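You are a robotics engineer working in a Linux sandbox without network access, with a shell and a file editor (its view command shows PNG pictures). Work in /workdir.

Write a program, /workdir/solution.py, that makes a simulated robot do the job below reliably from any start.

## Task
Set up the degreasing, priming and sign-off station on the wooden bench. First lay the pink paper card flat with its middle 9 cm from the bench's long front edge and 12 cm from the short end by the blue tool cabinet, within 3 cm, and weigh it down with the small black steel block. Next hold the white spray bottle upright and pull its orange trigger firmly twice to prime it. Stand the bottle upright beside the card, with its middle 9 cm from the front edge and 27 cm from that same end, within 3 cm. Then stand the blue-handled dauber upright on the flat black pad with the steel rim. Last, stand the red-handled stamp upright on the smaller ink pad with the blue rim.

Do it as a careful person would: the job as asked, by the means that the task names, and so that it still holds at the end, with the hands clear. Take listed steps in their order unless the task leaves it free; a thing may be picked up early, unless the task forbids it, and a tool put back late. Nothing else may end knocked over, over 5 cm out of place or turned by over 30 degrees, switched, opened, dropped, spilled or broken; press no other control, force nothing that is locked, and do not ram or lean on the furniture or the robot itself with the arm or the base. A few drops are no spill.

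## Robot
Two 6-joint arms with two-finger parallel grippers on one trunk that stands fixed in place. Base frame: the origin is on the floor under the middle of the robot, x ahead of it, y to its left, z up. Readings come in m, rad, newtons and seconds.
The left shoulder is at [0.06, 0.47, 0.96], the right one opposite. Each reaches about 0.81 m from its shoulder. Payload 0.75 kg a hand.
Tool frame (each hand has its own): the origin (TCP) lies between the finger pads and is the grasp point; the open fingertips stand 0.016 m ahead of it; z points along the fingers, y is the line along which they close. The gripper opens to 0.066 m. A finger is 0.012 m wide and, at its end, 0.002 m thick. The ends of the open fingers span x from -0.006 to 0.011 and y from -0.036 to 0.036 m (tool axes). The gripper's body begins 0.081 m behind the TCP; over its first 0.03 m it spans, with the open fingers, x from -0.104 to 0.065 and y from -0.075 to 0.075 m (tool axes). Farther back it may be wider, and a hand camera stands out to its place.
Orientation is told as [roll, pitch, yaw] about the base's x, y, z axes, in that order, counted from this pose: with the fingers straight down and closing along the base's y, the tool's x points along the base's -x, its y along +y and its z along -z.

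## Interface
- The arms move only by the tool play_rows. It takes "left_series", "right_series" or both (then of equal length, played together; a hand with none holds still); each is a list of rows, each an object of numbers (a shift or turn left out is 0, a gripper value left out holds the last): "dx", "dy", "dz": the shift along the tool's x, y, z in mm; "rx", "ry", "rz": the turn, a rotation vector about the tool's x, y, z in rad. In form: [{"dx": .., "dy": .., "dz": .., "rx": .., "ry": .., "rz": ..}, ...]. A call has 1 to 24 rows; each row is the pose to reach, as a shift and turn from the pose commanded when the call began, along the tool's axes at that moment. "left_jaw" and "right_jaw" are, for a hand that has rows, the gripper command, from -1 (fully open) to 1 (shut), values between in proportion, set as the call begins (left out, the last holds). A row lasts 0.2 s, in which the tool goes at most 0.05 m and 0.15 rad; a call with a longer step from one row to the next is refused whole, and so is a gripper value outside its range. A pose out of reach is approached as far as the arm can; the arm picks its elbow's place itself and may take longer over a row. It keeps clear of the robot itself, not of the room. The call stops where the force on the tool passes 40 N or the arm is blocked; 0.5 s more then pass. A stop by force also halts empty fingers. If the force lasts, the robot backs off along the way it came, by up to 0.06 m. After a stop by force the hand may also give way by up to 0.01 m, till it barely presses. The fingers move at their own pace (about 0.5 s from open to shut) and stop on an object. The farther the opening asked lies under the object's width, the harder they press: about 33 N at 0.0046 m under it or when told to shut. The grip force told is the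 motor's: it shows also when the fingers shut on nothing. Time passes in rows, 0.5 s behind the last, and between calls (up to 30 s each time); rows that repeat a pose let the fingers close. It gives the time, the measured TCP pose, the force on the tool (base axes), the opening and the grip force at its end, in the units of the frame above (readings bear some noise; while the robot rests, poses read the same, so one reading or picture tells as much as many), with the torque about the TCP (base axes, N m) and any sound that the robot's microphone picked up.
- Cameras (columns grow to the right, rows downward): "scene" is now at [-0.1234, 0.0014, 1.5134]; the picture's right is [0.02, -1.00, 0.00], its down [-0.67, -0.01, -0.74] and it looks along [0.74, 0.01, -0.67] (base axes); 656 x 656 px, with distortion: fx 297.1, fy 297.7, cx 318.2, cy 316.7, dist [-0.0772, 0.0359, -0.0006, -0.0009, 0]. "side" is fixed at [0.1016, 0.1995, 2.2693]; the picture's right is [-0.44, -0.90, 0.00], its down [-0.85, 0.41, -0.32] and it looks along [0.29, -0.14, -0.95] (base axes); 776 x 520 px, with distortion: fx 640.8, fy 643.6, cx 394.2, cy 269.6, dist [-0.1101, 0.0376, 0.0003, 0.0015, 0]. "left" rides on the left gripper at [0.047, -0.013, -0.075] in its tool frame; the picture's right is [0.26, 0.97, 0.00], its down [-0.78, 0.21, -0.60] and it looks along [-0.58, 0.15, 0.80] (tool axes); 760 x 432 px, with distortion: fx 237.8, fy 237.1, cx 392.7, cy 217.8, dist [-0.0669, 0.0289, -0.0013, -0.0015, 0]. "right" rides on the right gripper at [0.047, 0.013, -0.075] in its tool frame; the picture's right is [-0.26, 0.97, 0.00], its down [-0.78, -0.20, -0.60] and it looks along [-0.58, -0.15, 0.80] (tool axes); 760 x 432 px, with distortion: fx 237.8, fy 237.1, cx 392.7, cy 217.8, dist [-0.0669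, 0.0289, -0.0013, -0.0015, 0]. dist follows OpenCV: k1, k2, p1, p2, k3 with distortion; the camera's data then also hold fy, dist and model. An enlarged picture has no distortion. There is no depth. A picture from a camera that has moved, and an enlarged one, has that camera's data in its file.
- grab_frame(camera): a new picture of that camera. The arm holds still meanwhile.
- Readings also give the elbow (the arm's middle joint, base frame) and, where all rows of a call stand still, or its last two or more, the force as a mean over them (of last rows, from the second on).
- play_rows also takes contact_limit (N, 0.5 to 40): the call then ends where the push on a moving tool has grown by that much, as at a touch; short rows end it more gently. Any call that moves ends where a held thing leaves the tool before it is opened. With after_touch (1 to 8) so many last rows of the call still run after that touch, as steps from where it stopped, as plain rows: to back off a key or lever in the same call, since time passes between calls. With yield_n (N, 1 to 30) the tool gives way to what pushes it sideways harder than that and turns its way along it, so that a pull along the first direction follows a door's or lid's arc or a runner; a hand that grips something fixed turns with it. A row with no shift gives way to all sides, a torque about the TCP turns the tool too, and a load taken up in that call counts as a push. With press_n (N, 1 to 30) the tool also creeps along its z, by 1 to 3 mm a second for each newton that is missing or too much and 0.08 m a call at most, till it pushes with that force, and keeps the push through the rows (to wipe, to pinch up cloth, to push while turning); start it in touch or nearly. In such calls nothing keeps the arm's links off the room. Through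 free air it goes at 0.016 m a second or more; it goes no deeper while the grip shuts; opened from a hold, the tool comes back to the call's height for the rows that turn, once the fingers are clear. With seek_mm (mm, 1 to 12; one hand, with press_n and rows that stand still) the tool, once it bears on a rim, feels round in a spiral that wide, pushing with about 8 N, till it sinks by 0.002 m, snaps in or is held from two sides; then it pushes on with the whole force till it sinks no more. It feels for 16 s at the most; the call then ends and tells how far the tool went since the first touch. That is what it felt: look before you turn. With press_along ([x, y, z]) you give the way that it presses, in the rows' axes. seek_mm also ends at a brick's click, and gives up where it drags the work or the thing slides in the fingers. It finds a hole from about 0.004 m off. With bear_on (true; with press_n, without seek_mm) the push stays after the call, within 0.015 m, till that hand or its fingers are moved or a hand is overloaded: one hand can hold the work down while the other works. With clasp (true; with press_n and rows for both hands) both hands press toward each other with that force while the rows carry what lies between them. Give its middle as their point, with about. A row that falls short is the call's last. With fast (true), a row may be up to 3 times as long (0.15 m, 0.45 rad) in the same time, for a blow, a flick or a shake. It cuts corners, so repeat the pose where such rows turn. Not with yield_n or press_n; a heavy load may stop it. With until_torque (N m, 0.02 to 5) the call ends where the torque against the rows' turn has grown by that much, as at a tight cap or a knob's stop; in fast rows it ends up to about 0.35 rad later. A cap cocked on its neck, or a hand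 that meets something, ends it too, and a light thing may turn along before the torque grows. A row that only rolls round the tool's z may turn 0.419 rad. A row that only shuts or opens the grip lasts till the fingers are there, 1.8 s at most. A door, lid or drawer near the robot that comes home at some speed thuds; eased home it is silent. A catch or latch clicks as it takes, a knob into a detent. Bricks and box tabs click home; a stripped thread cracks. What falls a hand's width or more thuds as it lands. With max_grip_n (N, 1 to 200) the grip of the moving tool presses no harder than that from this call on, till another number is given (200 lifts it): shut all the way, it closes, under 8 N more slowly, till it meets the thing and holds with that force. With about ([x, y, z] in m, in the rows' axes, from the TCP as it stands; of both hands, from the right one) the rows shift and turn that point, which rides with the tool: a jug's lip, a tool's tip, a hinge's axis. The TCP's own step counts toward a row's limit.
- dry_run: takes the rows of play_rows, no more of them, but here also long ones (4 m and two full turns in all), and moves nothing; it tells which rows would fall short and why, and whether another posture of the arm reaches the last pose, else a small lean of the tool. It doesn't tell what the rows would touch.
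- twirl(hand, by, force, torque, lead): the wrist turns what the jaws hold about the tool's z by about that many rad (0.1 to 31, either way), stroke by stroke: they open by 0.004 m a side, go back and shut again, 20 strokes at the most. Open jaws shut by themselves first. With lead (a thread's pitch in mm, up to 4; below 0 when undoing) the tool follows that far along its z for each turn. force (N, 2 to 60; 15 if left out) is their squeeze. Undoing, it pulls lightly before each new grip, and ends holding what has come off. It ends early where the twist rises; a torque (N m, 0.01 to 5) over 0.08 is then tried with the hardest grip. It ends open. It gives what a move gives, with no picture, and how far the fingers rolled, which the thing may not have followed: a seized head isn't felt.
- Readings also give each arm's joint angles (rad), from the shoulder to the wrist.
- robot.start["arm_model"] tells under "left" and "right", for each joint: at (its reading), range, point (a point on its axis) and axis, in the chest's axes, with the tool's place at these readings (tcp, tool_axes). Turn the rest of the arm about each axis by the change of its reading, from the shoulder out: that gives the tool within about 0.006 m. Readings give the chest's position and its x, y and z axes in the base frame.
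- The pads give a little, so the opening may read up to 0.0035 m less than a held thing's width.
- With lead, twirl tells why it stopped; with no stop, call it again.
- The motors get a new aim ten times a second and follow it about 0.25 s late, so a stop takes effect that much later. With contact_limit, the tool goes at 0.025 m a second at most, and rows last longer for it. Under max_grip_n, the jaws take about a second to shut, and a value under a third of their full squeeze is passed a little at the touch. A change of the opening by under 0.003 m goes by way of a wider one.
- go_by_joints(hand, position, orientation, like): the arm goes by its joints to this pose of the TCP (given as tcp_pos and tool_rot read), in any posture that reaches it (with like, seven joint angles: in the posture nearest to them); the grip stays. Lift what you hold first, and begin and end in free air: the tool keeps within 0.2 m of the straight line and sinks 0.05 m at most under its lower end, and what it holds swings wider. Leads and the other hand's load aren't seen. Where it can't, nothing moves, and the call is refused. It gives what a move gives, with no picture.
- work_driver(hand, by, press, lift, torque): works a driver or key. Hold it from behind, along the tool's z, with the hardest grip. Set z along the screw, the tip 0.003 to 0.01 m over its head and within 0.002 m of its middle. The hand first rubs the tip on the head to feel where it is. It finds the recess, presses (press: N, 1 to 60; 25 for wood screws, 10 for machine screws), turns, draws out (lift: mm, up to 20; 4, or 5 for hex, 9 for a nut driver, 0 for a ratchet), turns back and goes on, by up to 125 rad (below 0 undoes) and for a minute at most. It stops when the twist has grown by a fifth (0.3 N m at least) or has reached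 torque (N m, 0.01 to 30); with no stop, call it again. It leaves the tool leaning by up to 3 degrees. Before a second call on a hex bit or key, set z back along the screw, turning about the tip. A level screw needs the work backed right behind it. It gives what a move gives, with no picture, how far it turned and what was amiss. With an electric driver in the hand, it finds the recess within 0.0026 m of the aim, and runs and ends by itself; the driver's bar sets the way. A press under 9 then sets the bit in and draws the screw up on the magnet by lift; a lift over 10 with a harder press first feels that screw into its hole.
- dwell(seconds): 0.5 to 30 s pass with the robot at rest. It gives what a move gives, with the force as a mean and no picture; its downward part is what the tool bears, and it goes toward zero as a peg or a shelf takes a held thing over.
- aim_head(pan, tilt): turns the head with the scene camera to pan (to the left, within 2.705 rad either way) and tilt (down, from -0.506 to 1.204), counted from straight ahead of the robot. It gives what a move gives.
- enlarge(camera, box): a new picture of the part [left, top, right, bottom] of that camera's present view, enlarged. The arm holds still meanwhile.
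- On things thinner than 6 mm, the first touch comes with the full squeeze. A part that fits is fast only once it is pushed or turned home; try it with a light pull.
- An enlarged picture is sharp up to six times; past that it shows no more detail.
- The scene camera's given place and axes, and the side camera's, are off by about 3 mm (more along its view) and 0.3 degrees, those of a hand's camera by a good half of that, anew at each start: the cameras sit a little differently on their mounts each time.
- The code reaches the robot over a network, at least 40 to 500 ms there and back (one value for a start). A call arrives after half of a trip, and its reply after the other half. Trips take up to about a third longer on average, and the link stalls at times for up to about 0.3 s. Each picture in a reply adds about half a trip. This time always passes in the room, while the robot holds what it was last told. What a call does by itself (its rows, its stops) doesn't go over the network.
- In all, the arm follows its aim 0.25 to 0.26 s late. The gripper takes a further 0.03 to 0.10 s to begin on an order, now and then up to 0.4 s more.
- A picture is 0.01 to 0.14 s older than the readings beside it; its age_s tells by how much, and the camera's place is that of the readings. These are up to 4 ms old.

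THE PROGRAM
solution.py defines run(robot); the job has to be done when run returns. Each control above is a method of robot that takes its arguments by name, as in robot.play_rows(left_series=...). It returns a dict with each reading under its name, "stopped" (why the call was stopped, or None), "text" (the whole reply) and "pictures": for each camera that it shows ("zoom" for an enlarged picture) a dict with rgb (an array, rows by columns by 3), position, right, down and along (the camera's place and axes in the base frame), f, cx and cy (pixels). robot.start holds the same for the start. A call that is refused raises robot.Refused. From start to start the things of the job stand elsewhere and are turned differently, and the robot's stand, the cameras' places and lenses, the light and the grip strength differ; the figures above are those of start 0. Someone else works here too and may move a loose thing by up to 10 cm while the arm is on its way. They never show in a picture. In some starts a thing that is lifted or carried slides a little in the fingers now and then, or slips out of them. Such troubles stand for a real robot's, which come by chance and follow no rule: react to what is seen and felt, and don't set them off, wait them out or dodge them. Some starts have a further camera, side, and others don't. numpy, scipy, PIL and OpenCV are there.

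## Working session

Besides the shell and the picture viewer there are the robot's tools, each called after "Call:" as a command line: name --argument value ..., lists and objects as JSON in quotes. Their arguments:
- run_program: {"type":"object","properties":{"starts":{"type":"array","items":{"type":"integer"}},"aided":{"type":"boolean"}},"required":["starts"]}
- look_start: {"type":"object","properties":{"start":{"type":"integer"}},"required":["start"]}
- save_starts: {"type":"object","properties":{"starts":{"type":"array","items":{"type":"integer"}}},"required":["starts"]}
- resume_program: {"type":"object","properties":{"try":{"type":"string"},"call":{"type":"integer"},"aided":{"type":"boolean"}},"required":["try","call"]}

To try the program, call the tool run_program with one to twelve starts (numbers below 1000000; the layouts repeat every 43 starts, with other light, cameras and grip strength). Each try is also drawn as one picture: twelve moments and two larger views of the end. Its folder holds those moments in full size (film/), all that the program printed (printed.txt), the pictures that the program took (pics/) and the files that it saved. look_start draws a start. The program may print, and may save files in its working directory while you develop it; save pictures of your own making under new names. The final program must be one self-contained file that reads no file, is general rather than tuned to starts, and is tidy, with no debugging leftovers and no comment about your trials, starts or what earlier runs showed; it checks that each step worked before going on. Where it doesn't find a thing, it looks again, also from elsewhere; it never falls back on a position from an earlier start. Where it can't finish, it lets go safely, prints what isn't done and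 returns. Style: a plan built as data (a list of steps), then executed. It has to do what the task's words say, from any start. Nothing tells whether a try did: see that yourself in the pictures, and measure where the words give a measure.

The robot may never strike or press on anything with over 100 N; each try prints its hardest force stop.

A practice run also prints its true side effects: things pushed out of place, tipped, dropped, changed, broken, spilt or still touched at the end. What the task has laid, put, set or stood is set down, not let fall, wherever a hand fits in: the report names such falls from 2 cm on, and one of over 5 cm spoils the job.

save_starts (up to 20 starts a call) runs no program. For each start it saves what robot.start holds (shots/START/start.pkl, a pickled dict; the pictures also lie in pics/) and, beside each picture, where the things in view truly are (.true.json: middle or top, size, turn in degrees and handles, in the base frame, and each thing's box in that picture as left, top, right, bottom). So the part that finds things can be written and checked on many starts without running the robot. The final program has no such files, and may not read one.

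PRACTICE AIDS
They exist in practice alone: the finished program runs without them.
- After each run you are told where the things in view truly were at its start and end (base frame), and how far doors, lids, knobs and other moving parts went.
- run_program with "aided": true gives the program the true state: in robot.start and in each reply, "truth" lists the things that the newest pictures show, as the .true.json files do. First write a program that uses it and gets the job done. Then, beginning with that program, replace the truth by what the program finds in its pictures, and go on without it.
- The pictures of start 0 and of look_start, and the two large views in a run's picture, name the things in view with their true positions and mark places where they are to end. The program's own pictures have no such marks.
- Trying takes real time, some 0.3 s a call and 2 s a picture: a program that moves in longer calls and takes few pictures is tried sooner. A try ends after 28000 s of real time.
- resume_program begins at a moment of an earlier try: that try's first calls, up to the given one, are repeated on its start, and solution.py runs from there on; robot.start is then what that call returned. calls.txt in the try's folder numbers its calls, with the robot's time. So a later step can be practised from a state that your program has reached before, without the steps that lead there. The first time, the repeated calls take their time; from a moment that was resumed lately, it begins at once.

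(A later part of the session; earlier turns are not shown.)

Call:
run_program --starts '[124,127,34,143,144,145,146,147]' --aided true

```text
start 124: the program ran to its end; ended at 237 s after 150 calls; force stops 0; side effects: none; picture: runs/029_start124/film.png
truly, at the start (base frame, m): index card middle [0.509, -0.088, 0.901], turned 180.0 degrees; fitting bench top top [0.78, 0.85, 0.9], turned -90.0 degrees; setting block middle [0.48, -0.32, 0.912], turned 180.0 degrees; spray bottle middle [0.505, 0.026, 1.035], turned 90.0 degrees; spray bottle trigger middle [0.505, -0.01, 1.125], turned to -0.0 degrees (shut 0.0, open 20.0); primer dauber middle [0.487, 0.31, 0.942], turned -64.0 degrees; primer pad middle [0.513, 0.168, 0.909], turned 114.0 degrees; rubber stamp middle [0.566, -0.299, 0.939], turned -94.0 degrees; ink pad middle [0.542, -0.2, 0.907], turned 17.0 degrees
truly, at the end (base frame, m): index card middle [0.511, -0.218, 0.901], turned -179.0 degrees; fitting bench top top [0.78, 0.85, 0.9], turned -90.0 degrees; setting block middle [0.515, -0.216, 0.915], turned -177.0 degrees; spray bottle middle [0.522, -0.081, 1.035], turned 89.0 degrees; spray bottle trigger middle [0.521, -0.117, 1.125], turned to -0.0 degrees (shut 0.0, open 20.0); primer dauber middle [0.509, 0.166, 0.961], turned -68.0 degrees; primer pad middle [0.513, 0.168, 0.909], turned 114.0 degrees; rubber stamp middle [0.641, -0.201, 0.953], turned -128.0 degrees; ink pad middle [0.642, -0.197, 0.907], turned 17.0 degrees; plastic cup middle [0.55, 0.56, 0.95], turned 180.0 degrees; kitchen scale tare button middle [0.514, 0.725, 0.919], slid to -0.0 (shut 0.0, open 0.002)
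truly, parts that move: spray bottle trigger turns from 0 (shut) to 20 (open) degrees: -0 at the start, -0 to 20 on the way, -0 at the end; kitchen scale tare button slides from 0 (shut) to 2 (open) mm: -0 at the start, -0 to -0 on the way, -0 at the end; warming oven heat dial turns from 0 (shut) to 270 (open) degrees: -0 at the start, -0 to -0 on the way, -0 at the end; warming oven door turns from 0 (shut) to 110 (open) degrees: 0 at the start, 0 to 0 on the way, 0 at the end; right fitting bench drawer slides from 0 (shut) to 465 (open) mm: 0 at the start, 0 to 0 on the way, 0 at the end
Planning anew: the ink pad is not where it was.
All steps are done.

start 127: the program ran to its end; ended at 335 s after 201 calls; force stops 0; side effects: none; picture: runs/029_start127/film.png
truly, at the start (base frame, m): index card middle [0.4, -0.13, 0.901], turned 180.0 degrees; fitting bench top top [0.68, 0.85, 0.9], turned -90.0 degrees; setting block middle [0.38, -0.32, 0.912], turned 180.0 degrees; spray bottle middle [0.431, -0.031, 1.035], turned 90.0 degrees; spray bottle trigger middle [0.431, -0.067, 1.125], turned to -0.0 degrees (shut 0.0, open 20.0); primer dauber middle [0.386, 0.412, 0.942], turned -12.0 degrees; primer pad middle [0.423, 0.217, 0.909], turned 17.0 degrees; rubber stamp middle [0.518, -0.256, 0.939], turned 114.0 degrees; ink pad middle [0.421, -0.221, 0.907], turned -168.0 degrees; warming oven door middle [0.661, -0.134, 1.215], turned to 0.0 degrees (shut 0.0, open 110.0); warming oven heat dial middle [0.644, -0.24, 0.972], turned to -0.0 degrees (shut 0.0, open 270.0); measuring jug middle [0.63, 0.24, 0.972], turned 20.0 degrees
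truly, at the end (base frame, m): index card middle [0.419, -0.235, 0.901], turned -180.0 degrees; fitting bench top top [0.68, 0.85, 0.9], turned -90.0 degrees; setting block middle [0.418, -0.247, 0.915], turned 180.0 degrees; spray bottle middle [0.422, -0.07, 1.035], turned 72.0 degrees; spray bottle trigger middle [0.411, -0.105, 1.125], turned to -0.0 degrees (shut 0.0, open 20.0); primer dauber middle [0.423, 0.216, 0.961], turned 16.0 degrees; primer pad middle [0.423, 0.217, 0.909], turned 17.0 degrees; rubber stamp middle [0.424, -0.178, 0.954], turned -178.0 degrees; ink pad middle [0.425, -0.181, 0.908], turned -177.0 degrees; plastic cup middle [0.45, 0.56, 0.95], turned 180.0 degrees; kitchen scale tare button middle [0.414, 0.725, 0.919], slid to -0.0 (shut 0.0, open 0.002); adhesive nozzle middle [0.59, 0.505, 0.93], turned 180.0 degrees; kitchen scale middle [0.5, 0.78, 0.909], turned -90.0 degrees; adhesive nozzle middle [0.62, 0.585, 0.93], turned 180.0 degrees
truly, parts that move: spray bottle trigger turns from 0 (shut) to 20 (open) degrees: -0 at the start, -0 to 20 on the way, -0 at the end; warming oven door turns from 0 (shut) to 110 (open) degrees: 0 at the start, 0 to 0 on the way, 0 at the end; warming oven heat dial turns from 0 (shut) to 270 (open) degrees: -0 at the start, -0 to -0 on the way, -0 at the end; kitchen scale tare button slides from 0 (shut) to 2 (open) mm: -0 at the start, -0 to -0 on the way, -0 at the end; right fitting bench drawer slides from 0 (shut) to 465 (open) mm: 0 at the start, 0 to 0 on the way, 0 at the end
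Setback: something is in the way of the right hand.
All steps are done.

start 34: the program ran to its end; ended at 239 s after 146 calls; force stops 0; side effects: none; picture: runs/029_start34/film.png
truly, at the start (base frame, m): index card middle [0.429, -0.249, 0.901], turned 180.0 degrees; fitting bench top top [0.73, 0.85, 0.9], turned -90.0 degrees; setting block middle [0.404, -0.326, 0.912], turned -87.0 degrees; spray bottle middle [0.411, -0.034, 1.035], turned 90.0 degrees; spray bottle trigger middle [0.411, -0.07, 1.125], turned to -0.0 degrees (shut 0.0, open 20.0); primer dauber middle [0.478, 0.397, 0.942], turned -159.0 degrees; primer pad middle [0.436, 0.135, 0.909], turned -123.0 degrees; rubber stamp middle [0.592, -0.32, 0.939], turned 140.0 degrees; ink pad middle [0.666, -0.196, 0.907], turned 36.0 degrees; warming oven door middle [0.711, -0.134, 1.215], turned to 0.0 degrees (shut 0.0, open 110.0); warming oven heat dial middle [0.694, -0.24, 0.972], turned to -0.0 degrees (shut 0.0, open 270.0)
truly, at the end (base frame, m): index card middle [0.478, -0.232, 0.901], turned -180.0 degrees; fitting bench top top [0.73, 0.85, 0.9], turned -90.0 degrees; setting block middle [0.479, -0.23, 0.915], turned -91.0 degrees; spray bottle middle [0.476, -0.075, 1.035], turned 87.0 degrees; spray bottle trigger middle [0.475, -0.112, 1.125], turned to -0.0 degrees (shut 0.0, open 20.0); primer dauber middle [0.435, 0.134, 0.961], turned -141.0 degrees; primer pad middle [0.436, 0.135, 0.909], turned -123.0 degrees; rubber stamp middle [0.663, -0.19, 0.953], turned -171.0 degrees; ink pad middle [0.667, -0.196, 0.907], turned 36.0 degrees; plastic cup middle [0.5, 0.56, 0.95], turned 180.0 degrees; kitchen scale tare button middle [0.464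, 0.725, 0.919], slid to -0.0 (shut 0.0, open 0.002); kitchen scale middle [0.55, 0.78, 0.909], turned -90.0 degrees; adhesive nozzle middle [0.64, 0.505, 0.93], turned 180.0 degrees
truly, parts that move: spray bottle trigger turns from 0 (shut) to 20 (open) degrees: -0 at the start, -0 to 20 on the way, -0 at the end; warming oven door turns from 0 (shut) to 110 (open) degrees: 0 at the start, 0 to 0 on the way, 0 at the end; warming oven heat dial turns from 0 (shut) to 270 (open) degrees: -0 at the start, -0 to -0 on the way, -0 at the end; kitchen scale tare button slides from 0 (shut) to 2 (open) mm: -0 at the start, -0 to -0 on the way, -0 at the end; right fitting bench drawer slides from 0 (shut) to 465 (open) mm: 0 at the start, 0 to 0 on the way, 0 at the end
All steps are done.

start 143: the program ran to its end; ended at 289 s after 160 calls; force stops 0; side effects: none; picture: runs/029_start143/film.png
truly, at the start (base frame, m): index card middle [0.472, -0.143, 0.901], turned 180.0 degrees; setting block middle [0.45, -0.328, 0.912], turned -23.0 degrees; spray bottle middle [0.436, -0.012, 1.035], turned 90.0 degrees; spray bottle trigger middle [0.436, -0.048, 1.125], turned to -0.0 degrees (shut 0.0, open 20.0); primer dauber middle [0.489, 0.313, 0.942], turned 18.0 degrees; primer pad middle [0.491, 0.157, 0.909], turned -23.0 degrees; rubber stamp middle [0.44, -0.255, 0.939], turned 70.0 degrees; ink pad middle [0.653, -0.266, 0.907], turned -167.0 degrees; plastic cup middle [0.5, 0.56, 0.95], turned 180.0 degrees; adhesive nozzle middle [0.64, 0.505, 0.93], turned 180.0 degrees; kitchen scale tare button middle [0.464, 0.725, 0.919], slid to -0.0 (shut 0.0, open 0.002); adhesive nozzle middle [0.67, 0.585, 0.93], turned 180.0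 degrees; sponge middle [0.7, 0.4, 0.916]; measuring jug middle [0.68, 0.24, 0.972], turned 20.0 degrees; kitchen scale middle [0.55, 0.78, 0.909], turned -90.0 degrees; adhesive nozzle middle [0.745, 0.53, 0.93], turned 180.0 degrees
truly, at the end (base frame, m): index card middle [0.472, -0.233, 0.901], turned -180.0 degrees; fitting bench top top [0.73, 0.85, 0.9], turned -90.0 degrees; setting block middle [0.472, -0.23, 0.915], turned -30.0 degrees; spray bottle middle [0.474, -0.065, 1.035], turned 104.0 degrees; spray bottle trigger middle [0.483, -0.101, 1.125], turned to -0.0 degrees (shut 0.0, open 20.0); primer dauber middle [0.491, 0.157, 0.961], turned -24.0 degrees; primer pad middle [0.491, 0.157, 0.909], turned -23.0 degrees; rubber stamp middle [0.65, -0.273, 0.953], turned 73.0 degrees; ink pad middle [0.653, -0.266, 0.907], turned -167.0 degrees; plastic cup middle [0.5, 0.56, 0.95], turned 180.0 degrees; kitchen scale tare button middle [0.464, 0.725, 0.919], slid to -0.0 (shut 0.0, open 0.002); adhesive nozzle middle [0.64, 0.505, 0.93], turned 180.0 degrees; kitchen scale middle [0.55, 0.78, 0.909], turned -90.0 degrees
truly, parts that move: spray bottle trigger turns from 0 (shut) to 20 (open) degrees: -0 at the start, -0 to 20 on the way, -0 at the end; kitchen scale tare button slides from 0 (shut) to 2 (open) mm: -0 at the start, -0 to -0 on the way, -0 at the end; warming oven door turns from 0 (shut) to 110 (open) degrees: 0 at the start, 0 to 0 on the way, 0 at the end; warming oven heat dial turns from 0 (shut) to 270 (open) degrees: -0 at the start, -0 to -0 on the way, -0 at the end; right fitting bench drawer slides from 0 (shut) to 465 (open) mm: 0 at the start, 0 to 0 on the way, 0 at the end
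All steps are done.

start 144: the program ran to its end; ended at 296 s after 184 calls; force stops 0; side effects: none; picture: runs/029_start144/film.png
truly, at the start (base frame, m): index card middle [0.476, -0.173, 0.901], turned -180.0 degrees; fitting bench top top [0.78, 0.8, 0.9], turned -90.0 degrees; setting block middle [0.461, -0.386, 0.912], turned 176.0 degrees; spray bottle middle [0.505, -0.059, 1.035], turned 90.0 degrees; spray bottle trigger middle [0.505, -0.095, 1.125], turned to -0.0 degrees (shut 0.0, open 20.0); primer dauber middle [0.535, 0.388, 0.942], turned -134.0 degrees; primer pad middle [0.529, 0.276, 0.909], turned 117.0 degrees; rubber stamp middle [0.579, -0.267, 0.939], turned 56.0 degrees; ink pad middle [0.689, -0.165, 0.907], turned 39.0 degrees
truly, at the end (base frame, m): index card middle [0.524, -0.281, 0.901], turned 178.0 degrees; fitting bench top top [0.78, 0.8, 0.9], turned -90.0 degrees; setting block middle [0.521, -0.28, 0.915], turned 178.0 degrees; spray bottle middle [0.534, -0.126, 1.035], turned 86.0 degrees; spray bottle trigger middle [0.532, -0.163, 1.125], turned to -0.0 degrees (shut 0.0, open 20.0); primer dauber middle [0.529, 0.276, 0.961], turned -102.0 degrees; primer pad middle [0.529, 0.276, 0.909], turned 117.0 degrees; rubber stamp middle [0.691, -0.164, 0.953], turned 44.0 degrees; ink pad middle [0.69, -0.164, 0.907], turned 38.0 degrees; plastic cup middle [0.55, 0.51, 0.95], turned -180.0 degrees; kitchen scale tare button middle [0.514, 0.675, 0.919], slid to -0.0 (shut 0.0, open 0.002)
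truly, parts that move: spray bottle trigger turns from 0 (shut) to 20 (open) degrees: -0 at the start, -0 to 20 on the way, -0 at the end; kitchen scale tare button slides from 0 (shut) to 2 (open) mm: -0 at the start, -0 to -0 on the way, -0 at the end; warming oven heat dial turns from 0 (shut) to 270 (open) degrees: -0 at the start, -0 to -0 on the way, -0 at the end; warming oven door turns from 0 (shut) to 110 (open) degrees: 0 at the start, 0 to 0 on the way, 0 at the end; right fitting bench drawer slides from 0 (shut) to 465 (open) mm: 0 at the start, 0 to 0 on the way, 0 at the end
All steps are done.

start 145: the program ran to its end; ended at 246 s after 145 calls; force stops 0; side effects: none; picture: runs/029_start145/film.png
truly, at the start (base frame, m): index card middle [0.43, -0.101, 0.901], turned 180.0 degrees; fitting bench top top [0.73, 0.85, 0.9], turned -90.0 degrees; setting block middle [0.462, -0.322, 0.912], turned -8.0 degrees; spray bottle middle [0.41, 0.062, 1.035], turned 90.0 degrees; spray bottle trigger middle [0.41, 0.026, 1.125], turned to -0.0 degrees (shut 0.0, open 20.0); primer dauber middle [0.519, 0.322, 0.942], turned 23.0 degrees; primer pad middle [0.445, 0.204, 0.909], turned 4.0 degrees; rubber stamp middle [0.606, -0.248, 0.939], turned -94.0 degrees; ink pad middle [0.58, -0.143, 0.907], turned 95.0 degrees
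truly, at the end (base frame, m): index card middle [0.474, -0.228, 0.901], turned -179.0 degrees; fitting bench top top [0.73, 0.85, 0.9], turned -90.0 degrees; setting block middle [0.477, -0.226, 0.915], turned 2.0 degrees; spray bottle middle [0.477, -0.074, 1.035], turned 96.0 degrees; spray bottle trigger middle [0.48, -0.11, 1.125], turned to -0.0 degrees (shut 0.0, open 20.0); primer dauber middle [0.444, 0.202, 0.961], turned 6.0 degrees; primer pad middle [0.445, 0.204, 0.909], turned 4.0 degrees; rubber stamp middle [0.582, -0.141, 0.953], turned -84.0 degrees; ink pad middle [0.58, -0.143, 0.907], turned 95.0 degrees; plastic cup middle [0.5, 0.56, 0.95], turned 180.0 degrees; kitchen scale tare button middle [0.464, 0.725, 0.919], slid to -0.0 (shut 0.0, open 0.002); kitchen scale middle [0.55, 0.78, 0.909], turned -90.0 degrees; adhesive nozzle middle [0.64, 0.505, 0.93], turned 180.0 degrees
truly, parts that move: spray bottle trigger turns from 0 (shut) to 20 (open) degrees: -0 at the start, -0 to 20 on the way, -0 at the end; kitchen scale tare button slides from 0 (shut) to 2 (open) mm: -0 at the start, -0 to -0 on the way, -0 at the end; warming oven heat dial turns from 0 (shut) to 270 (open) degrees: -0 at the start, -0 to -0 on the way, -0 at the end; warming oven door turns from 0 (shut) to 110 (open) degrees: 0 at the start, 0 to 0 on the way, 0 at the end; right fitting bench drawer slides from 0 (shut) to 465 (open) mm: 0 at the start, 0 to 0 on the way, 0 at the end
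All steps are done.

start 146: the program ran to its end; ended at 298 s after 163 calls; force stops 1, the hardest at 40 N; side effects: none; picture: runs/029_start146/film.png
truly, at the start (base frame, m): index card middle [0.394, 0.008, 0.901], turned -180.0 degrees; fitting bench top top [0.68, 1.0, 0.9], turned -90.0 degrees; setting block middle [0.38, -0.17, 0.912], turned -180.0 degrees; spray bottle middle [0.446, 0.17, 1.035], turned 90.0 degrees; spray bottle trigger middle [0.446, 0.134, 1.125], turned to -0.0 degrees (shut 0.0, open 20.0); primer dauber middle [0.364, 0.448, 0.942], turned 77.0 degrees; primer pad middle [0.448, 0.3, 0.909], turned -140.0 degrees; rubber stamp middle [0.591, -0.165, 0.939], turned -145.0 degrees; ink pad middle [0.563, 0.04, 0.907], turned 57.0 degrees; warming oven door middle [0.661, 0.016, 1.215], turned to 0.0 degrees (shut 0.0, open 110.0); warming oven heat dial middle [0.644, -0.09, 0.972], turned to -0.0 degrees (shut 0.0, open 270.0); measuring jug middle [0.63, 0.39, 0.972], turned 20.0 degrees; right fitting bench drawer middle [0.547, 0.261, 0.777], slid to 0.0 (shut 0.0, open 0.465)
truly, at the end (base frame, m): index card middle [0.425, -0.08, 0.901], turned 179.0 degrees; fitting bench top top [0.68, 1.0, 0.9], turned -90.0 degrees; setting block middle [0.427, -0.076, 0.915], turned -180.0 degrees; spray bottle middle [0.444, 0.056, 1.035], turned 94.0 degrees; spray bottle trigger middle [0.447, 0.019, 1.125], turned to -0.0 degrees (shut 0.0, open 20.0); primer dauber middle [0.448, 0.3, 0.961], turned 38.0 degrees; primer pad middle [0.448, 0.3, 0.909], turned -140.0 degrees; rubber stamp middle [0.565, 0.042, 0.953], turned -115.0 degrees; ink pad middle [0.562, 0.041, 0.907], turned 57.0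 degrees; plastic cup middle [0.45, 0.71, 0.95], turned -180.0 degrees; adhesive nozzle middle [0.59, 0.655, 0.93], turned -180.0 degrees; measuring jug middle [0.63, 0.39, 0.972], turned 20.0 degrees; sponge middle [0.65, 0.55, 0.916]
truly, parts that move: spray bottle trigger turns from 0 (shut) to 20 (open) degrees: -0 at the start, -0 to 20 on the way, -0 at the end; warming oven door turns from 0 (shut) to 110 (open) degrees: 0 at the start, 0 to 0 on the way, 0 at the end; warming oven heat dial turns from 0 (shut) to 270 (open) degrees: -0 at the start, -0 to -0 on the way, -0 at the end; right fitting bench drawer slides from 0 (shut) to 465 (open) mm: 0 at the start, 0 to 0 on the way, 0 at the end; kitchen scale tare button slides from 0 (shut) to 2 (open) mm: -0 at the start, -0 to -0 on the way, -0 at the end
Setback: no free way was found for the right arm.
Setback: no free way was found for the right arm.
All steps are done.

start 147: the program ran to its end; ended at 265 s after 161 calls; force stops 0; side effects: none; picture: runs/029_start147/film.png
truly, at the start (base frame, m): index card middle [0.436, -0.327, 0.901], turned 180.0 degrees; fitting bench top top [0.73, 0.75, 0.9], turned -90.0 degrees; setting block middle [0.4, -0.432, 0.912], turned -89.0 degrees; spray bottle middle [0.481, -0.066, 1.035], turned 90.0 degrees; spray bottle trigger middle [0.481, -0.102, 1.125], turned to -0.0 degrees (shut 0.0, open 20.0); primer dauber middle [0.468, 0.32, 0.942], turned 175.0 degrees; primer pad middle [0.464, 0.054, 0.909], turned -168.0 degrees; rubber stamp middle [0.545, -0.389, 0.939], turned 18.0 degrees; ink pad middle [0.657, -0.312, 0.907], turned -48.0 degrees; plastic cup middle [0.5, 0.46, 0.95], turned 180.0 degrees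; kitchen scale tare button middle [0.464, 0.625, 0.919], slid to -0.0 (shut 0.0, open 0.002); warming oven door middle [0.711, -0.234, 1.215], turned to 0.0 degrees (shut 0.0, open 110.0); kitchen scale middle [0.55, 0.68, 0.909], turned -90.0 degrees; adhesive nozzle middle [0.64, 0.405, 0.93], turned 180.0 degrees; warming oven heat dial middle [0.694, -0.34, 0.972], turned to -0.0 degrees (shut 0.0, open 270.0)
truly, at the end (base frame, m): index card middle [0.476, -0.325, 0.901], turned -180.0 degrees; fitting bench top top [0.73, 0.75, 0.9], turned -90.0 degrees; setting block middle [0.478, -0.325, 0.915], turned -59.0 degrees; spray bottle middle [0.466, -0.172, 1.035], turned 93.0 degrees; spray bottle trigger middle [0.468, -0.209, 1.125], turned to -0.0 degrees (shut 0.0, open 20.0); primer dauber middle [0.464, 0.054, 0.961], turned 178.0 degrees; primer pad middle [0.464, 0.054, 0.909], turned -168.0 degrees; rubber stamp middle [0.653, -0.313, 0.953], turned 53.0 degrees; ink pad middle [0.659, -0.311, 0.907], turned -48.0 degrees; kitchen scale tare button middle [0.464, 0.625, 0.919], slid to -0.0 (shut 0.0, open 0.002); plastic cup middle [0.5, 0.46, 0.95], turned 180.0 degrees; kitchen scale middle [0.55, 0.68, 0.909], turned -90.0 degrees; adhesive nozzle middle [0.64, 0.405, 0.93], turned 180.0 degrees
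truly, parts that move: spray bottle trigger turns from 0 (shut) to 20 (open) degrees: -0 at the start, -0 to 20 on the way, -0 at the end; kitchen scale tare button slides from 0 (shut) to 2 (open) mm: -0 at the start, -0 to -0 on the way, -0 at the end; warming oven door turns from 0 (shut) to 110 (open) degrees: 0 at the start, 0 to 0 on the way, 0 at the end; warming oven heat dial turns from 0 (shut) to 270 (open) degrees: -0 at the start, -0 to -0 on the way, -0 at the end; right fitting bench drawer slides from 0 (shut) to 465 (open) mm: 0 at the start, 0 to 0 on the way, 0 at the end
All steps are done.
```

```bash
cd /workdir; grep -B7 "TROUBLE something" runs/029_start127/trace.txt | cut -c1-175; echo; grep -n -i "force\|TROUBLE" runs/029_start146/trace.txt | cut -c1-260; grep -v "look right  fix\|look left  fix" runs/029_start146/trace.txt | grep -B5 -A14 -m1 -i "force" | cut -c1-150
```

```text
[75]    at [ 562.2 -137.4   38.2] miss [1.1 0.1 1. ] [-0.  -0.1  0.3] dq [-2.  3. -8.  3.  5. -8.] lead [ -3.  10. -16.  -3.   8.  -5.]
[76] look right  fix [ 0.6 -1.4 -1.1] [-0.2 -0.3  0.2] err [ 12.  10.  -9. -39. -10.  43.  -9.  -2.  -1.] cam 8.9 0.6
[76]   hand ink pad seen (0.75, 1.0) moved [ 0.4 -3.3] 0 true [-5.2 -4.4]
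[77] play r 2  t 124.4 F [-16.0, -8.7, 3.9] gap 0.0656 0.1  
[77]    at [ 572.3 -134.    26.8] miss [2.8 0.3 7.8] [ 0.5 -0.2 -0.2] dq [ -3.  -2. -20.   5.  14.  -0.] lead [  2.  15.   5.  -8. -14.   4.]
[78] play r 6  t 126.4 F [19.7, 10.4, -1.9] gap 0.0655 0.0  
[78]    at [ 562.8 -139.5   37.7] miss [-0.  -0.7  0.6] [-0.7 -0.1  0.1] dq [  2.   1.  -6. -14.  10.   5.] lead [  0. -33.   6.   1.  -2. -10.]
[78] TROUBLE something is in the way of the right hand

143:[85] play r 4  t 137.0 F [5.3, -0.4, 1.8] gap 0.0044 0.4 stopped in row 4 (right hand): the force on the tool passed its limit at 40 N (the readings are from after the stop); the commanded pose is now the measured one {'heard': 'click', 'stopped in row 4 (
281:[157] TROUBLE no free way was found for the right arm
282:[157] TROUBLE no free way was found for the right arm
[82] play r 2  t 133.6 F [-15.0, -10.0, -3.7] gap 0.0039 0.2  
[82]    at [426.   14.9 226.6] miss [ 0.4  0.5 -4.1] [-0.5  0.4  0.2] dq [ -0.   6.  -2. -10.   2.   9.] lead [ -1.  10. -10.  -5.  -0.   0.]
[83] play r 2  t 134.6 F [16.2, 12.6, 0.6] gap 0.0039 0.1  
[83]    at [427.3  14.1 230.6] miss [ 1.7 -0.4 -0.1] [ 0.2 -0.1 -0.3] dq [-2.  2.  0.  8. -2. -9.] lead [  3. -27.   0.  -4.  -7.   1.]
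[84]   trigger moved [ 0.9 -0.  -1. ] z 21.4 [(1, None, [0.921, 1.193]), (None, -0.0, None)]
[85] play r 4  t 137.0 F [5.3, -0.4, 1.8] gap 0.0044 0.4 stopped in row 4 (right hand): the force on the tool passed its limit at 40 N (the readings a
[85]    at [454.   50.7 223.4] miss [ 25.1 -18.4   2.1] [-0.4 -0.7 -2.5] dq [-49.  -2.  -8. -19.   2.   8.] lead [ 0. -0.  0. -0.  0.  0.]
[86] play r 6  t 139.0 F [15.0, 13.7, -0.2] gap 0.0041 0.1  
[86]    at [418.    3.6 240.6] miss [-7.1  2.1  9.7] [ 0.8 -0.7  0.7] dq [ 10. -15.  -0.   6.   4.  -5.] lead [ -9. -23.   6. -10.  -2.   5.]
[87] play r 4  t 140.5 F [-15.6, -9.7, -2.8] gap 0.0041 0.1  
[87]    at [448.5 -14.1 222.1] miss [ 0.5 -0.1 -6.1] [-0.6  0.6 -0.1] dq [-0.  5.  6. -5. -2.  4.] lead [ -8.  18. -16. -15.  -1.  11.]
[88] play r 21  t 145.4 F [9.3, -2.0, 8.0] gap 0.0041 0.0  
[88]    at [ 275.2 -536.9  244.6] miss [-1.8 -5.  -1.7] [ 1.4 -0.3 -0.3] dq [-59.  -0.   6.  39.  -2. -44.] lead [ 51.  -5.  -6. -54.   1.  46.]
[88] DONE True {'bottle': [107.0, 301.0]}
[88] STEP stand the bottle beside the card
[89] play l 6  t 147.4 F [2.8, 0.4, 10.9] gap 0.0283 27.7  
[89]    at [451.5 112.  196. ] miss [-1.1  3.6  4.3] [-0.8  0.5  0.4] dq [ -6. -13.  15.  14.   6.   2.] lead [ 56.  15.   1.  10.  -4. -11.]
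[90] play l 1 {'left_jaw': -0.36} t 149.3 F [-4.1, 1.7, -1.3] gap 0.0451 0.1  
[91] play l 6  t 151.2 F [16.1, -6.2, -4.2] gap 0.0451 0.1  
[91]    at [452.7 157.9 190.3] miss [-2.5  0.9 -5.7] [0.2 0.3 0. ] dq [ -0.  -1.  20.   0.  -0. -14.] lead [ 50. -36.  -5.  14.   3.   5.]
```

```bash
cd /workdir; ls; ls dev; wc -l dev/p[0-9]_*.py; ls runs | tail -20
```

```text
dev
dev_bak1
dev_bak2
dev_bak3
dev_bak4
dev_bak5
m.png
m_scene.png
m_side.png
pics
runs
shots
solution.py
start0
tab.py
tab2.py
base0.py
build.sh
dbg.py
ed.py
err1.py
kin0.py
lag.py
lag2.py
lib.py
looks.py
m1.py
mf.py
mont.py
ov1.py
ov2.py
ov3.py
p0_head.py
p1_geom.py
p2_view.py
p3_things.py
p4_arm.py
p5_room.py
p6_handle.py
p7_steps.py
reg1.py
reg2.py
regs.pkl
t1.py
t10.py
t11.py
t12.py
t13.py
t14.py
t15.py
t16.py
t17.py
t18.py
t19.py
t2.py
t20.py
t21.py
t22.py
t23.py
t24.py
t25.py
t26.py
t27.py
t28.py
t29.py
t3.py
t30.py
t4.py
t5.py
t6.py
t7.py
t8.py
t9.py
tr.sh
tr2.sh
x1.py
x2.py
x3.py
x4.py
x5.py
x6.py
   38 dev/p0_head.py
   93 dev/p1_geom.py
  228 dev/p2_view.py
  248 dev/p3_things.py
  325 dev/p4_arm.py
  306 dev/p5_room.py
  364 dev/p6_handle.py
  286 dev/p7_steps.py
 1888 total
026_start127
026_start129
026_start134
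026_start136
026_start137
026_start138
026_start139
026_start140
026_start141
026_start142
027_start124
028_start124
029_start124
029_start127
029_start143
029_start144
029_start145
029_start146
029_start147
029_start34
```

```bash
cd /workdir; cat dev/p0_head.py dev/p1_geom.py dev/p2_view.py
```

```text
"""Sets up the degreasing, priming and sign-off station.

The head camera finds the bench and the things on it and maps the wood grain. Pictures from the hands are
matched against that map, which tells where a hand truly is. Every move is checked against a model of the
room before it is played, and every step of PLAN is checked before the next one begins.
Units are metres, radians and newtons; places are in the base frame unless they are said to be on the bench.
"""
import copy
import itertools
from collections import Counter
from contextlib import suppress
from dataclasses import dataclass, field

import cv2
import numpy as np
from scipy.spatial.transform import Rotation

UP = np.array([0.0, 0.0, 1.0])
FINGERS_DOWN = np.diag([-1.0, 1.0, -1.0])
BENCH_HEIGHT = 0.9
BENCH_THICKNESS = 0.04
OVEN_FRONT = 0.33

# What the arms keep out of besides the loose things, as x, y and z ranges on the bench.
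FURNISHINGS = {
    "bench": ((0.0, 0.7), (0.0, 2.4), (-0.9, 0.0)),
    "oven": ((OVEN_FRONT, 0.75), (0.035, 0.42), (0.0, 0.53)),
    "oven handle": ((0.253, OVEN_FRONT), (0.05, 0.08), (0.195, 0.43)),
    "oven dial": ((0.302, OVEN_FRONT), (0.09, 0.13), (0.05, 0.095)),
    "cabinet": ((0.18, 0.8), (-0.9, -0.17), (-0.9, 0.14)),
    "jug": ((0.238, 0.39), (0.53, 0.65), (0.0, 0.145)),
    "cup": ((0.083, 0.157), (0.873, 0.947), (0.0, 0.1)),
    "back of the bench": ((0.245, 0.7), (0.7, 1.4), (0.0, 0.065)),
    "scale": ((0.05, 0.29), (1.03, 1.23), (0.0, 0.025)),
}
# The robot's own trunk, and the space in front of it in which the work is looked for, in the base frame.
TRUNK = (-0.4, 0.17), (-0.65, 0.65), (0.0, 0.87)
WORK_SPACE = (0.31, 0.75), (-0.5, 0.6), (0.86, 0.92)


# ---------------------------------------------------------------- geometry

class Trouble(Exception):
    """Something did not work as it should."""


class Moved(Trouble):
    """A thing is not where it was seen before, and its new place is known."""


class NoWay(Trouble):
    """No arm can do this as things stand."""


def turn(vector):
    return Rotation.from_rotvec(vector).as_matrix()


def turn_vector(matrix):
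    return Rotation.from_matrix(matrix).as_rotvec()


def length(vector):
    return np.linalg.norm(vector, axis=-1)


def unit(vector):
    return vector / np.linalg.norm(vector, axis=-1, keepdims=True)


def ramp(value, low, high):
    return np.clip((value - low) / (high - low), 0.0, 1.0)


@dataclass
class Pose:
    """A place and axes. Multiplying, shifting and indexing also work on a stack of poses."""
    p: np.ndarray
    R: np.ndarray = field(default_factory=lambda: np.eye(3))

    def __mul__(self, other):
        return Pose(self.p + (self.R @ other.p[..., None])[..., 0], self.R @ other.R)

    def __getitem__(self, index):
        return Pose(self.p[index], self.R[index])

    def inverse(self):
        return Pose(-self.R.T @ self.p, self.R.T)

    def apply(self, points):
        return np.asarray(points) @ self.R.T + self.p

    def shifted(self, shift):
        return Pose(self.p + shift, self.R)

    def nudged(self, twist):
        """Shifted by twist[:3] and turned about its own origin by twist[3:]."""
        return Pose(self.p + twist[:3], turn(twist[3:]) @ self.R)

    def twist_to(self, other):
        return np.r_[other.p - self.p, turn_vector(other.R @ self.R.T)]

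    @property
    def yaw(self):
        return np.arctan2(self.R[1, 0] - self.R[0, 1], self.R[0, 0] + self.R[1, 1])


def stack(poses):
    return Pose(np.array([pose.p for pose in poses]), np.array([pose.R for pose in poses]))


def upright(place, yaw):
    return Pose(np.array(place, float), turn(UP * yaw))


def corners(xs, ys, zs):
    return np.array(list(itertools.product(xs, ys, zs)), float)


def slab(size_x, size_y, bottom, top, rounding=0.0):
    """Corner points of a box about the z axis, with its upright edges rounded off."""
    x, y = size_x / 2, size_y / 2
    return np.vstack([corners((-x, x), (rounding - y, y - rounding), (bottom, top)),
                      corners((rounding - x, x - rounding), (-y, y), (bottom, top))])


def rings(*levels):
    """Points of a round body, from (height, radius) or (height, radius along x, radius along y)."""
    angle = np.arange(16) * np.pi / 8
    return np.vstack([np.c_[level[1] * np.cos(angle), level[-1] * np.sin(angle), np.full(16, level[0])]
                      for level in levels])


# ---------------------------------------------------------------- pictures

WOOD_TINT = np.array([0.72, 0.62, 0.48], np.float32)


class View:
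    """A picture with its camera. `hidden` marks the pixels that the robot's own fingers cover."""

    def __init__(self, picture):
        self.rgb = picture["rgb"]
        u, _, vt = np.linalg.svd(np.column_stack([picture["right"], picture["down"], picture["along"]]))
        self.pose = Pose(np.array(picture["position"], float), u @ vt)
        self.focal = np.array([picture["f"], picture.get("fy", picture["f"])])
        self.centre = np.array([picture["cx"], picture["cy"]])
        self.dist = np.array(picture.get("dist", np.zeros(5)), float)
        self.hidden = np.zeros(self.rgb.shape[:2], np.uint8)
        self.wood = WOOD_TINT * 230

    def placed(self, pose):
        view = copy.copy(self)
        view.pose = pose
        return view

    def project(self, points):
        local = (np.asarray(points) - self.pose.p) @ self.pose.R
        x, y = np.moveaxis(local[..., :2] / np.maximum(local[..., 2:], 1e-3), -1, 0)
        k1, k2, p1, p2 = self.dist[:4]
        r2 = np.minimum(x * x + y * y, 9.0)
        gain = 1 + k1 * r2 + k2 * r2 * r2
        bent = np.stack([x * gain + 2 * p1 * x * y + p2 * (r2 + 2 * x * x),
                         y * gain + 2 * p2 * x * y + p1 * (r2 + 2 * y * y)], -1)
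        return np.clip(bent * self.focal + self.centre, -2e4, 2e4)

    def on_level(self, pixels, height):
        """The points at this height that are seen at these pixels."""
        matrix = np.array([[self.focal[0], 0, self.centre[0]], [0, self.focal[1], self.centre[1]], [0, 0, 1]])
        flat = cv2.undistortPoints(np.array(pixels, float).reshape(-1, 1, 2), matrix, self.dist)[:, 0]
        rays = np.c_[flat, np.ones(len(flat))] @ self.pose.R.T
        return self.pose.p + rays * (height - self.pose.p[2]) / np.minimum(rays[:, 2:], -1e-3)

    def sample(self, points):
        """Colours at a grid of points, and which of the points are in view."""
        pixels = self.project(points).astype(np.float32)
        colours = cv2.remap(self.rgb, pixels, None, cv2.INTER_LINEAR)
        hidden = cv2.remap(self.hidden, pixels, None, cv2.INTER_NEAREST, borderValue=1)
        return colours.astype(np.float32), hidden == 0

    def balance_on(self, bench):
        """Notes what colour the bench's wood has in this picture."""
        colours, seen = self.sample(level_grid(bench, np.arange(0.005, 0.3, 0.005), np.arange(0.005, 1.0, 0.005)))
        rgb = colours[seen] + 1
        r, g, b = rgb.T
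        woody = rgb[(r > 0.85 * g) & (r < 1.55 * g) & (g > 0.95 * b) & (g < 1.8 * b) & (g > 35)]
        if len(woody) > 30:
            warmth = np.log(woody[:, 0] / woody[:, 2])
            woody = woody[warmth > np.percentile(warmth, 85) - 0.14]
            self.wood = np.median(woody[woody[:, 1] >= np.percentile(woody[:, 1], 30)], axis=0)

    def balanced(self, points):
        """As sample, with the colour cast taken out: the bench's wood becomes WOOD_TINT."""
        colours, seen = self.sample(points)
        return (colours + 4) / (self.wood + 4) * WOOD_TINT, seen

    def covered(self, hulls, margin=3):
        """The same picture with these convex bodies marked as hiding what is behind them."""
        view = copy.copy(self)
        view.hidden = self.hidden.copy()
        for hull in hulls:
            hull = hull[(hull - self.pose.p) @ self.pose.R[:, 2] > 0.003]
            if len(hull):
                outline = cv2.convexHull(self.project(hull).astype(np.int32))
                cv2.fillConvexPoly(view.hidden, outline, 1)
                cv2.polylines(view.hidden, [outline], True, 1, 2 * margin + 1)
        return view


def cue(name, colours):
    """How much each balanced colour looks like the named one, from 0 to 1."""
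    r, g, b = np.moveaxis(colours, -1, 0)
    if name == "wood":
        return (ramp(np.abs(np.log(r / g) - 0.15), 0.2, 0.1) * ramp(np.abs(np.log(g / b) - 0.28), 0.22, 0.13)
                * ramp(g, 0.2, 0.34))
    if name == "pink":
        return (ramp(r * b / g ** 2, 1.12, 1.3) * ramp(r / g, 1.06, 1.16) * ramp(b / g, 0.92, 1.03)
                * ramp(b / r, 0.42, 0.55) * ramp(r, 0.2, 0.3))
    if name == "red":
        return ramp(r / g, 1.6, 2.4) * ramp(g / b, 1.7, 1.35) * ramp(b / r, 0.6, 0.45) * ramp(r, 0.12, 0.2)
    if name == "orange":
        return ramp(r / g, 1.3, 1.5) * ramp(g / b, 1.1, 1.3) * ramp(r, 0.12, 0.2)
    if name == "blue":
        return ramp(b / r, 1.15, 1.6) * ramp(b / g, 1.05, 1.25) * ramp(b, 0.12, 0.22)
    if name == "white":
        return ramp(g / b, 1.24, 1.16) * ramp(r / b, 0.7, 0.8) * ramp(r / g, 1.35, 1.25) * ramp(g, 0.16, 0.26)
    value, palest = colours.max(-1), {"dark": 0.33, "drab": 0.6}[name]
    grey = ramp(r / b, 1.42, 1.28) * ramp(value, palest + 0.15, palest)
    return np.maximum(ramp(value, 0.36, 0.22), grey) * ramp(b / r, 1.9, 1.4) * ramp(r / g, 1.9, 1.4)


def level_grid(frame, xs, ys):
    x, y = np.meshgrid(xs, ys, indexing="ij")
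    return frame.apply(np.stack([x, y, np.zeros_like(x)], -1))


def fit_line(along, across):
    """Slope and offset of the line that most of the points lie on."""
    slopes = np.linspace(-0.2, 0.2, 81)
    offsets = np.median(across - slopes[:, None] * along, axis=1)
    misses = np.abs(across - slopes[:, None] * along - offsets[:, None])
    close = misses[np.argmax((misses < 0.003).sum(1))] < 0.003
    if close.mean() < 0.4:
        raise Trouble("the bench's edges are not clear in the picture")
    return np.polyfit(along[close], across[close], 1)


def find_bench(view):
    """The bench's frame: at the right front corner of its top, x away from the robot, y along the front edge."""
    view.balance_on(Pose(np.array([0.4, -0.2, BENCH_HEIGHT])))
    xs, ys = np.arange(0.15, 1.0, 0.002), np.arange(-0.8, 0.7, 0.002)
    colours, seen = view.balanced(level_grid(Pose(UP * BENCH_HEIGHT), xs, ys))
    wood = cv2.morphologyEx(((cue("wood", colours) > 0.4) & seen).astype(np.uint8), cv2.MORPH_OPEN, np.ones((3, 3)))
    count, labels = cv2.connectedComponents(wood)
    areas = np.bincount(labels[xs > 0.4].ravel(), minlength=count)[1:]
    if count < 2 or areas.max() < 10000:
        raise Trouble("the bench is not in view")
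    top = labels == 1 + np.argmax(areas)
    columns = np.flatnonzero(top.any(0))[25:375]
    rim = np.c_[xs[top.argmax(0)[columns]] - 0.001, ys[columns], np.full(len(columns), BENCH_HEIGHT)]
    lower_rim = view.on_level(view.project(rim), BENCH_HEIGHT - BENCH_THICKNESS)
    slope, front = fit_line(lower_rim[:, 1], lower_rim[:, 0])
    rows = np.flatnonzero(top.any(1) & (xs > front + 0.02) & (xs < front + 0.3))
    end_slope, end = fit_line(xs[rows], ys[top.argmax(1)[rows]] - 0.001)
    corner = np.linalg.solve([[1, -slope], [-end_slope, 1]], [front, end])
    return upright([*corner, BENCH_HEIGHT], -np.arctan(slope))


class GrainMap:
    """The bench's wood grain seen from above; a hand's picture is matched against it."""
    CELL = 0.0015
    PATCH = 28
    BORDER = 44

    def __init__(self, bench):
        self.bench = bench
        self.xs = np.arange(-self.BORDER, 220 + self.BORDER) * self.CELL
        self.ys = np.arange(-self.BORDER, 680 + self.BORDER) * self.CELL
        self.points = level_grid(bench, self.xs, self.ys)
        self.inside = np.outer((self.xs > 0.008) & (self.xs < 0.32), (self.ys > 0.008) & (self.ys < 1.02))
        self.grain = np.zeros(self.inside.shape, np.float32)
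        self.known = np.zeros(self.inside.shape, np.float32)

    def grain_in(self, view, inside=True):
        colours, seen = view.balanced(self.points)
        offset = self.points - view.pose.p
        sharp = (offset ** 2).sum(-1) / np.abs(offset[..., 2]) / view.focal[0] < 0.004
        wood = ((cue("wood", colours) > 0.5) & seen & sharp & inside).astype(np.uint8)
        wood = cv2.erode(cv2.morphologyEx(wood, cv2.MORPH_CLOSE, np.ones((3, 3))), np.ones((5, 5))).astype(np.float32)
        shade = np.log(colours.sum(-1)) * wood
        fine, coarse = (cv2.GaussianBlur(shade, (0, 0), s) / (cv2.GaussianBlur(wood, (0, 0), s) + 1e-6)
                        for s in (0.9, 3.5))
        return (np.tanh((fine - coarse) / 0.03) * wood).astype(np.float32), wood

    def add(self, view):
        grain, known = self.grain_in(view, self.inside)
        fresh = known > self.known
        self.grain[fresh], self.known[fresh] = grain[fresh], 1.0

    def likeness(self, view, reach):
        """Middles of the picture's patches, and how well each fits the map at each shift up to `reach` cells."""
        grain, known = self.grain_in(view)
        size, middles, fits = self.PATCH, [], []
        for i, j in itertools.product(*(range(reach, n - size - reach, size * 2 // 3) for n in known.shape)):
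            patch = np.s_[i:i + size, j:j + size]
            window = np.s_[i - reach:i + size + reach, j - reach:j + size + reach]
            if known[patch].mean() < 0.45 or self.known[window].mean() < 0.15:
                continue
            both, mine, theirs = (cv2.matchTemplate(a, b, cv2.TM_CCORR) for a, b in (
                (self.grain[window], grain[patch]), (self.known[window], grain[patch] ** 2),
                (self.grain[window] ** 2, known[patch])))
            fits.append(both / np.sqrt((np.abs(mine) + 6) * (np.abs(theirs) + 6)))
            middles.append(np.average(self.points[patch].reshape(-1, 3), axis=0, weights=known[patch].ravel()))
        return np.array(middles), np.array(fits)

    def shift_rates(self, points, eye, pivot):
        """By how many cells the points move on the map for each part of a twist of the hand about `pivot`."""
        rays = points - eye
        moves = np.concatenate([np.broadcast_to(np.eye(3), (len(points), 3, 3)),
                                np.cross(np.eye(3), (points - pivot)[:, None])], axis=1)
        moves = moves - rays[:, None] * moves[..., 2:] / rays[:, None, 2:]
        return (moves @ self.bench.R)[..., :2].transpose(0, 2, 1) / self.CELL

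    def match(self, view, tool):
        """The tool's true pose and its covariance, from a picture taken at about `tool`; None if nothing fits."""
        mount, first = tool.inverse() * view.pose, tool
        firmness = np.diag(np.repeat([0.012, 0.06], 3) ** -2)
        random = np.random.default_rng(0)
        for reach in (24, 7, 3):
            eye = tool * mount
            middles, fits = self.likeness(view.placed(eye), reach)
            if len(middles) < 6:
                return None
            rates, side = self.shift_rates(middles, eye.p, tool.p), 2 * reach + 1
            peaks = np.array(np.unravel_index(fits.reshape(len(fits), -1).argmax(1), (side, side))).T
            index = np.arange(len(fits))
            heights = fits[index, peaks[:, 0], peaks[:, 1]]
            shifts = peaks - float(reach)
            for axis, step in enumerate(np.eye(2, dtype=int)):
                before, after = (fits[(index, *np.clip(peaks + s * step, 0, side - 1).T)] for s in (-1, 1))
                shifts[:, axis] += 0.5 * (after - before) / (2 * heights - before - after + 1e-6)
            normal, pull = np.einsum("nij,nik->njk", rates, rates), np.einsum("nij,ni->nj", rates, shifts)
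            back = firmness @ tool.twist_to(first)
            odds = np.maximum(heights, 0.01) ** 4
            draws = random.choice(len(fits), (800, 3), p=odds / odds.sum())
            twists = np.linalg.solve(normal[draws].sum(1) + firmness, (pull[draws].sum(1) + back)[..., None])[..., 0]
            cells = np.rint(np.einsum("nij,hj->hni", rates, twists)).astype(int) + reach
            in_reach = (np.abs(cells - reach) <= reach).all(-1)
            votes = fits[(index, *np.moveaxis(np.clip(cells, 0, side - 1), -1, 0))] * in_reach
            twist = twists[np.argmax((np.maximum(votes, 0) ** 2).sum(1))]
            for slack in (3.0, 1.5, 1.0):
                miss = length(rates @ twist - shifts)
                weights = 4 * ramp(heights, 0.25, 0.7) / (1 + (miss / slack) ** 2) ** 2
                twist = np.linalg.solve(np.tensordot(weights, normal, 1) + firmness, weights @ pull + back)
            tool = tool.nudged(twist)
        agreeing = ((miss < 1.0) & (heights > 0.45)).sum()
        if agreeing < max(6, 0.3 * len(miss)):
            return None
        return tool, 6 * np.linalg.inv(np.tensordot(weights, normal, 1) + firmness)
```

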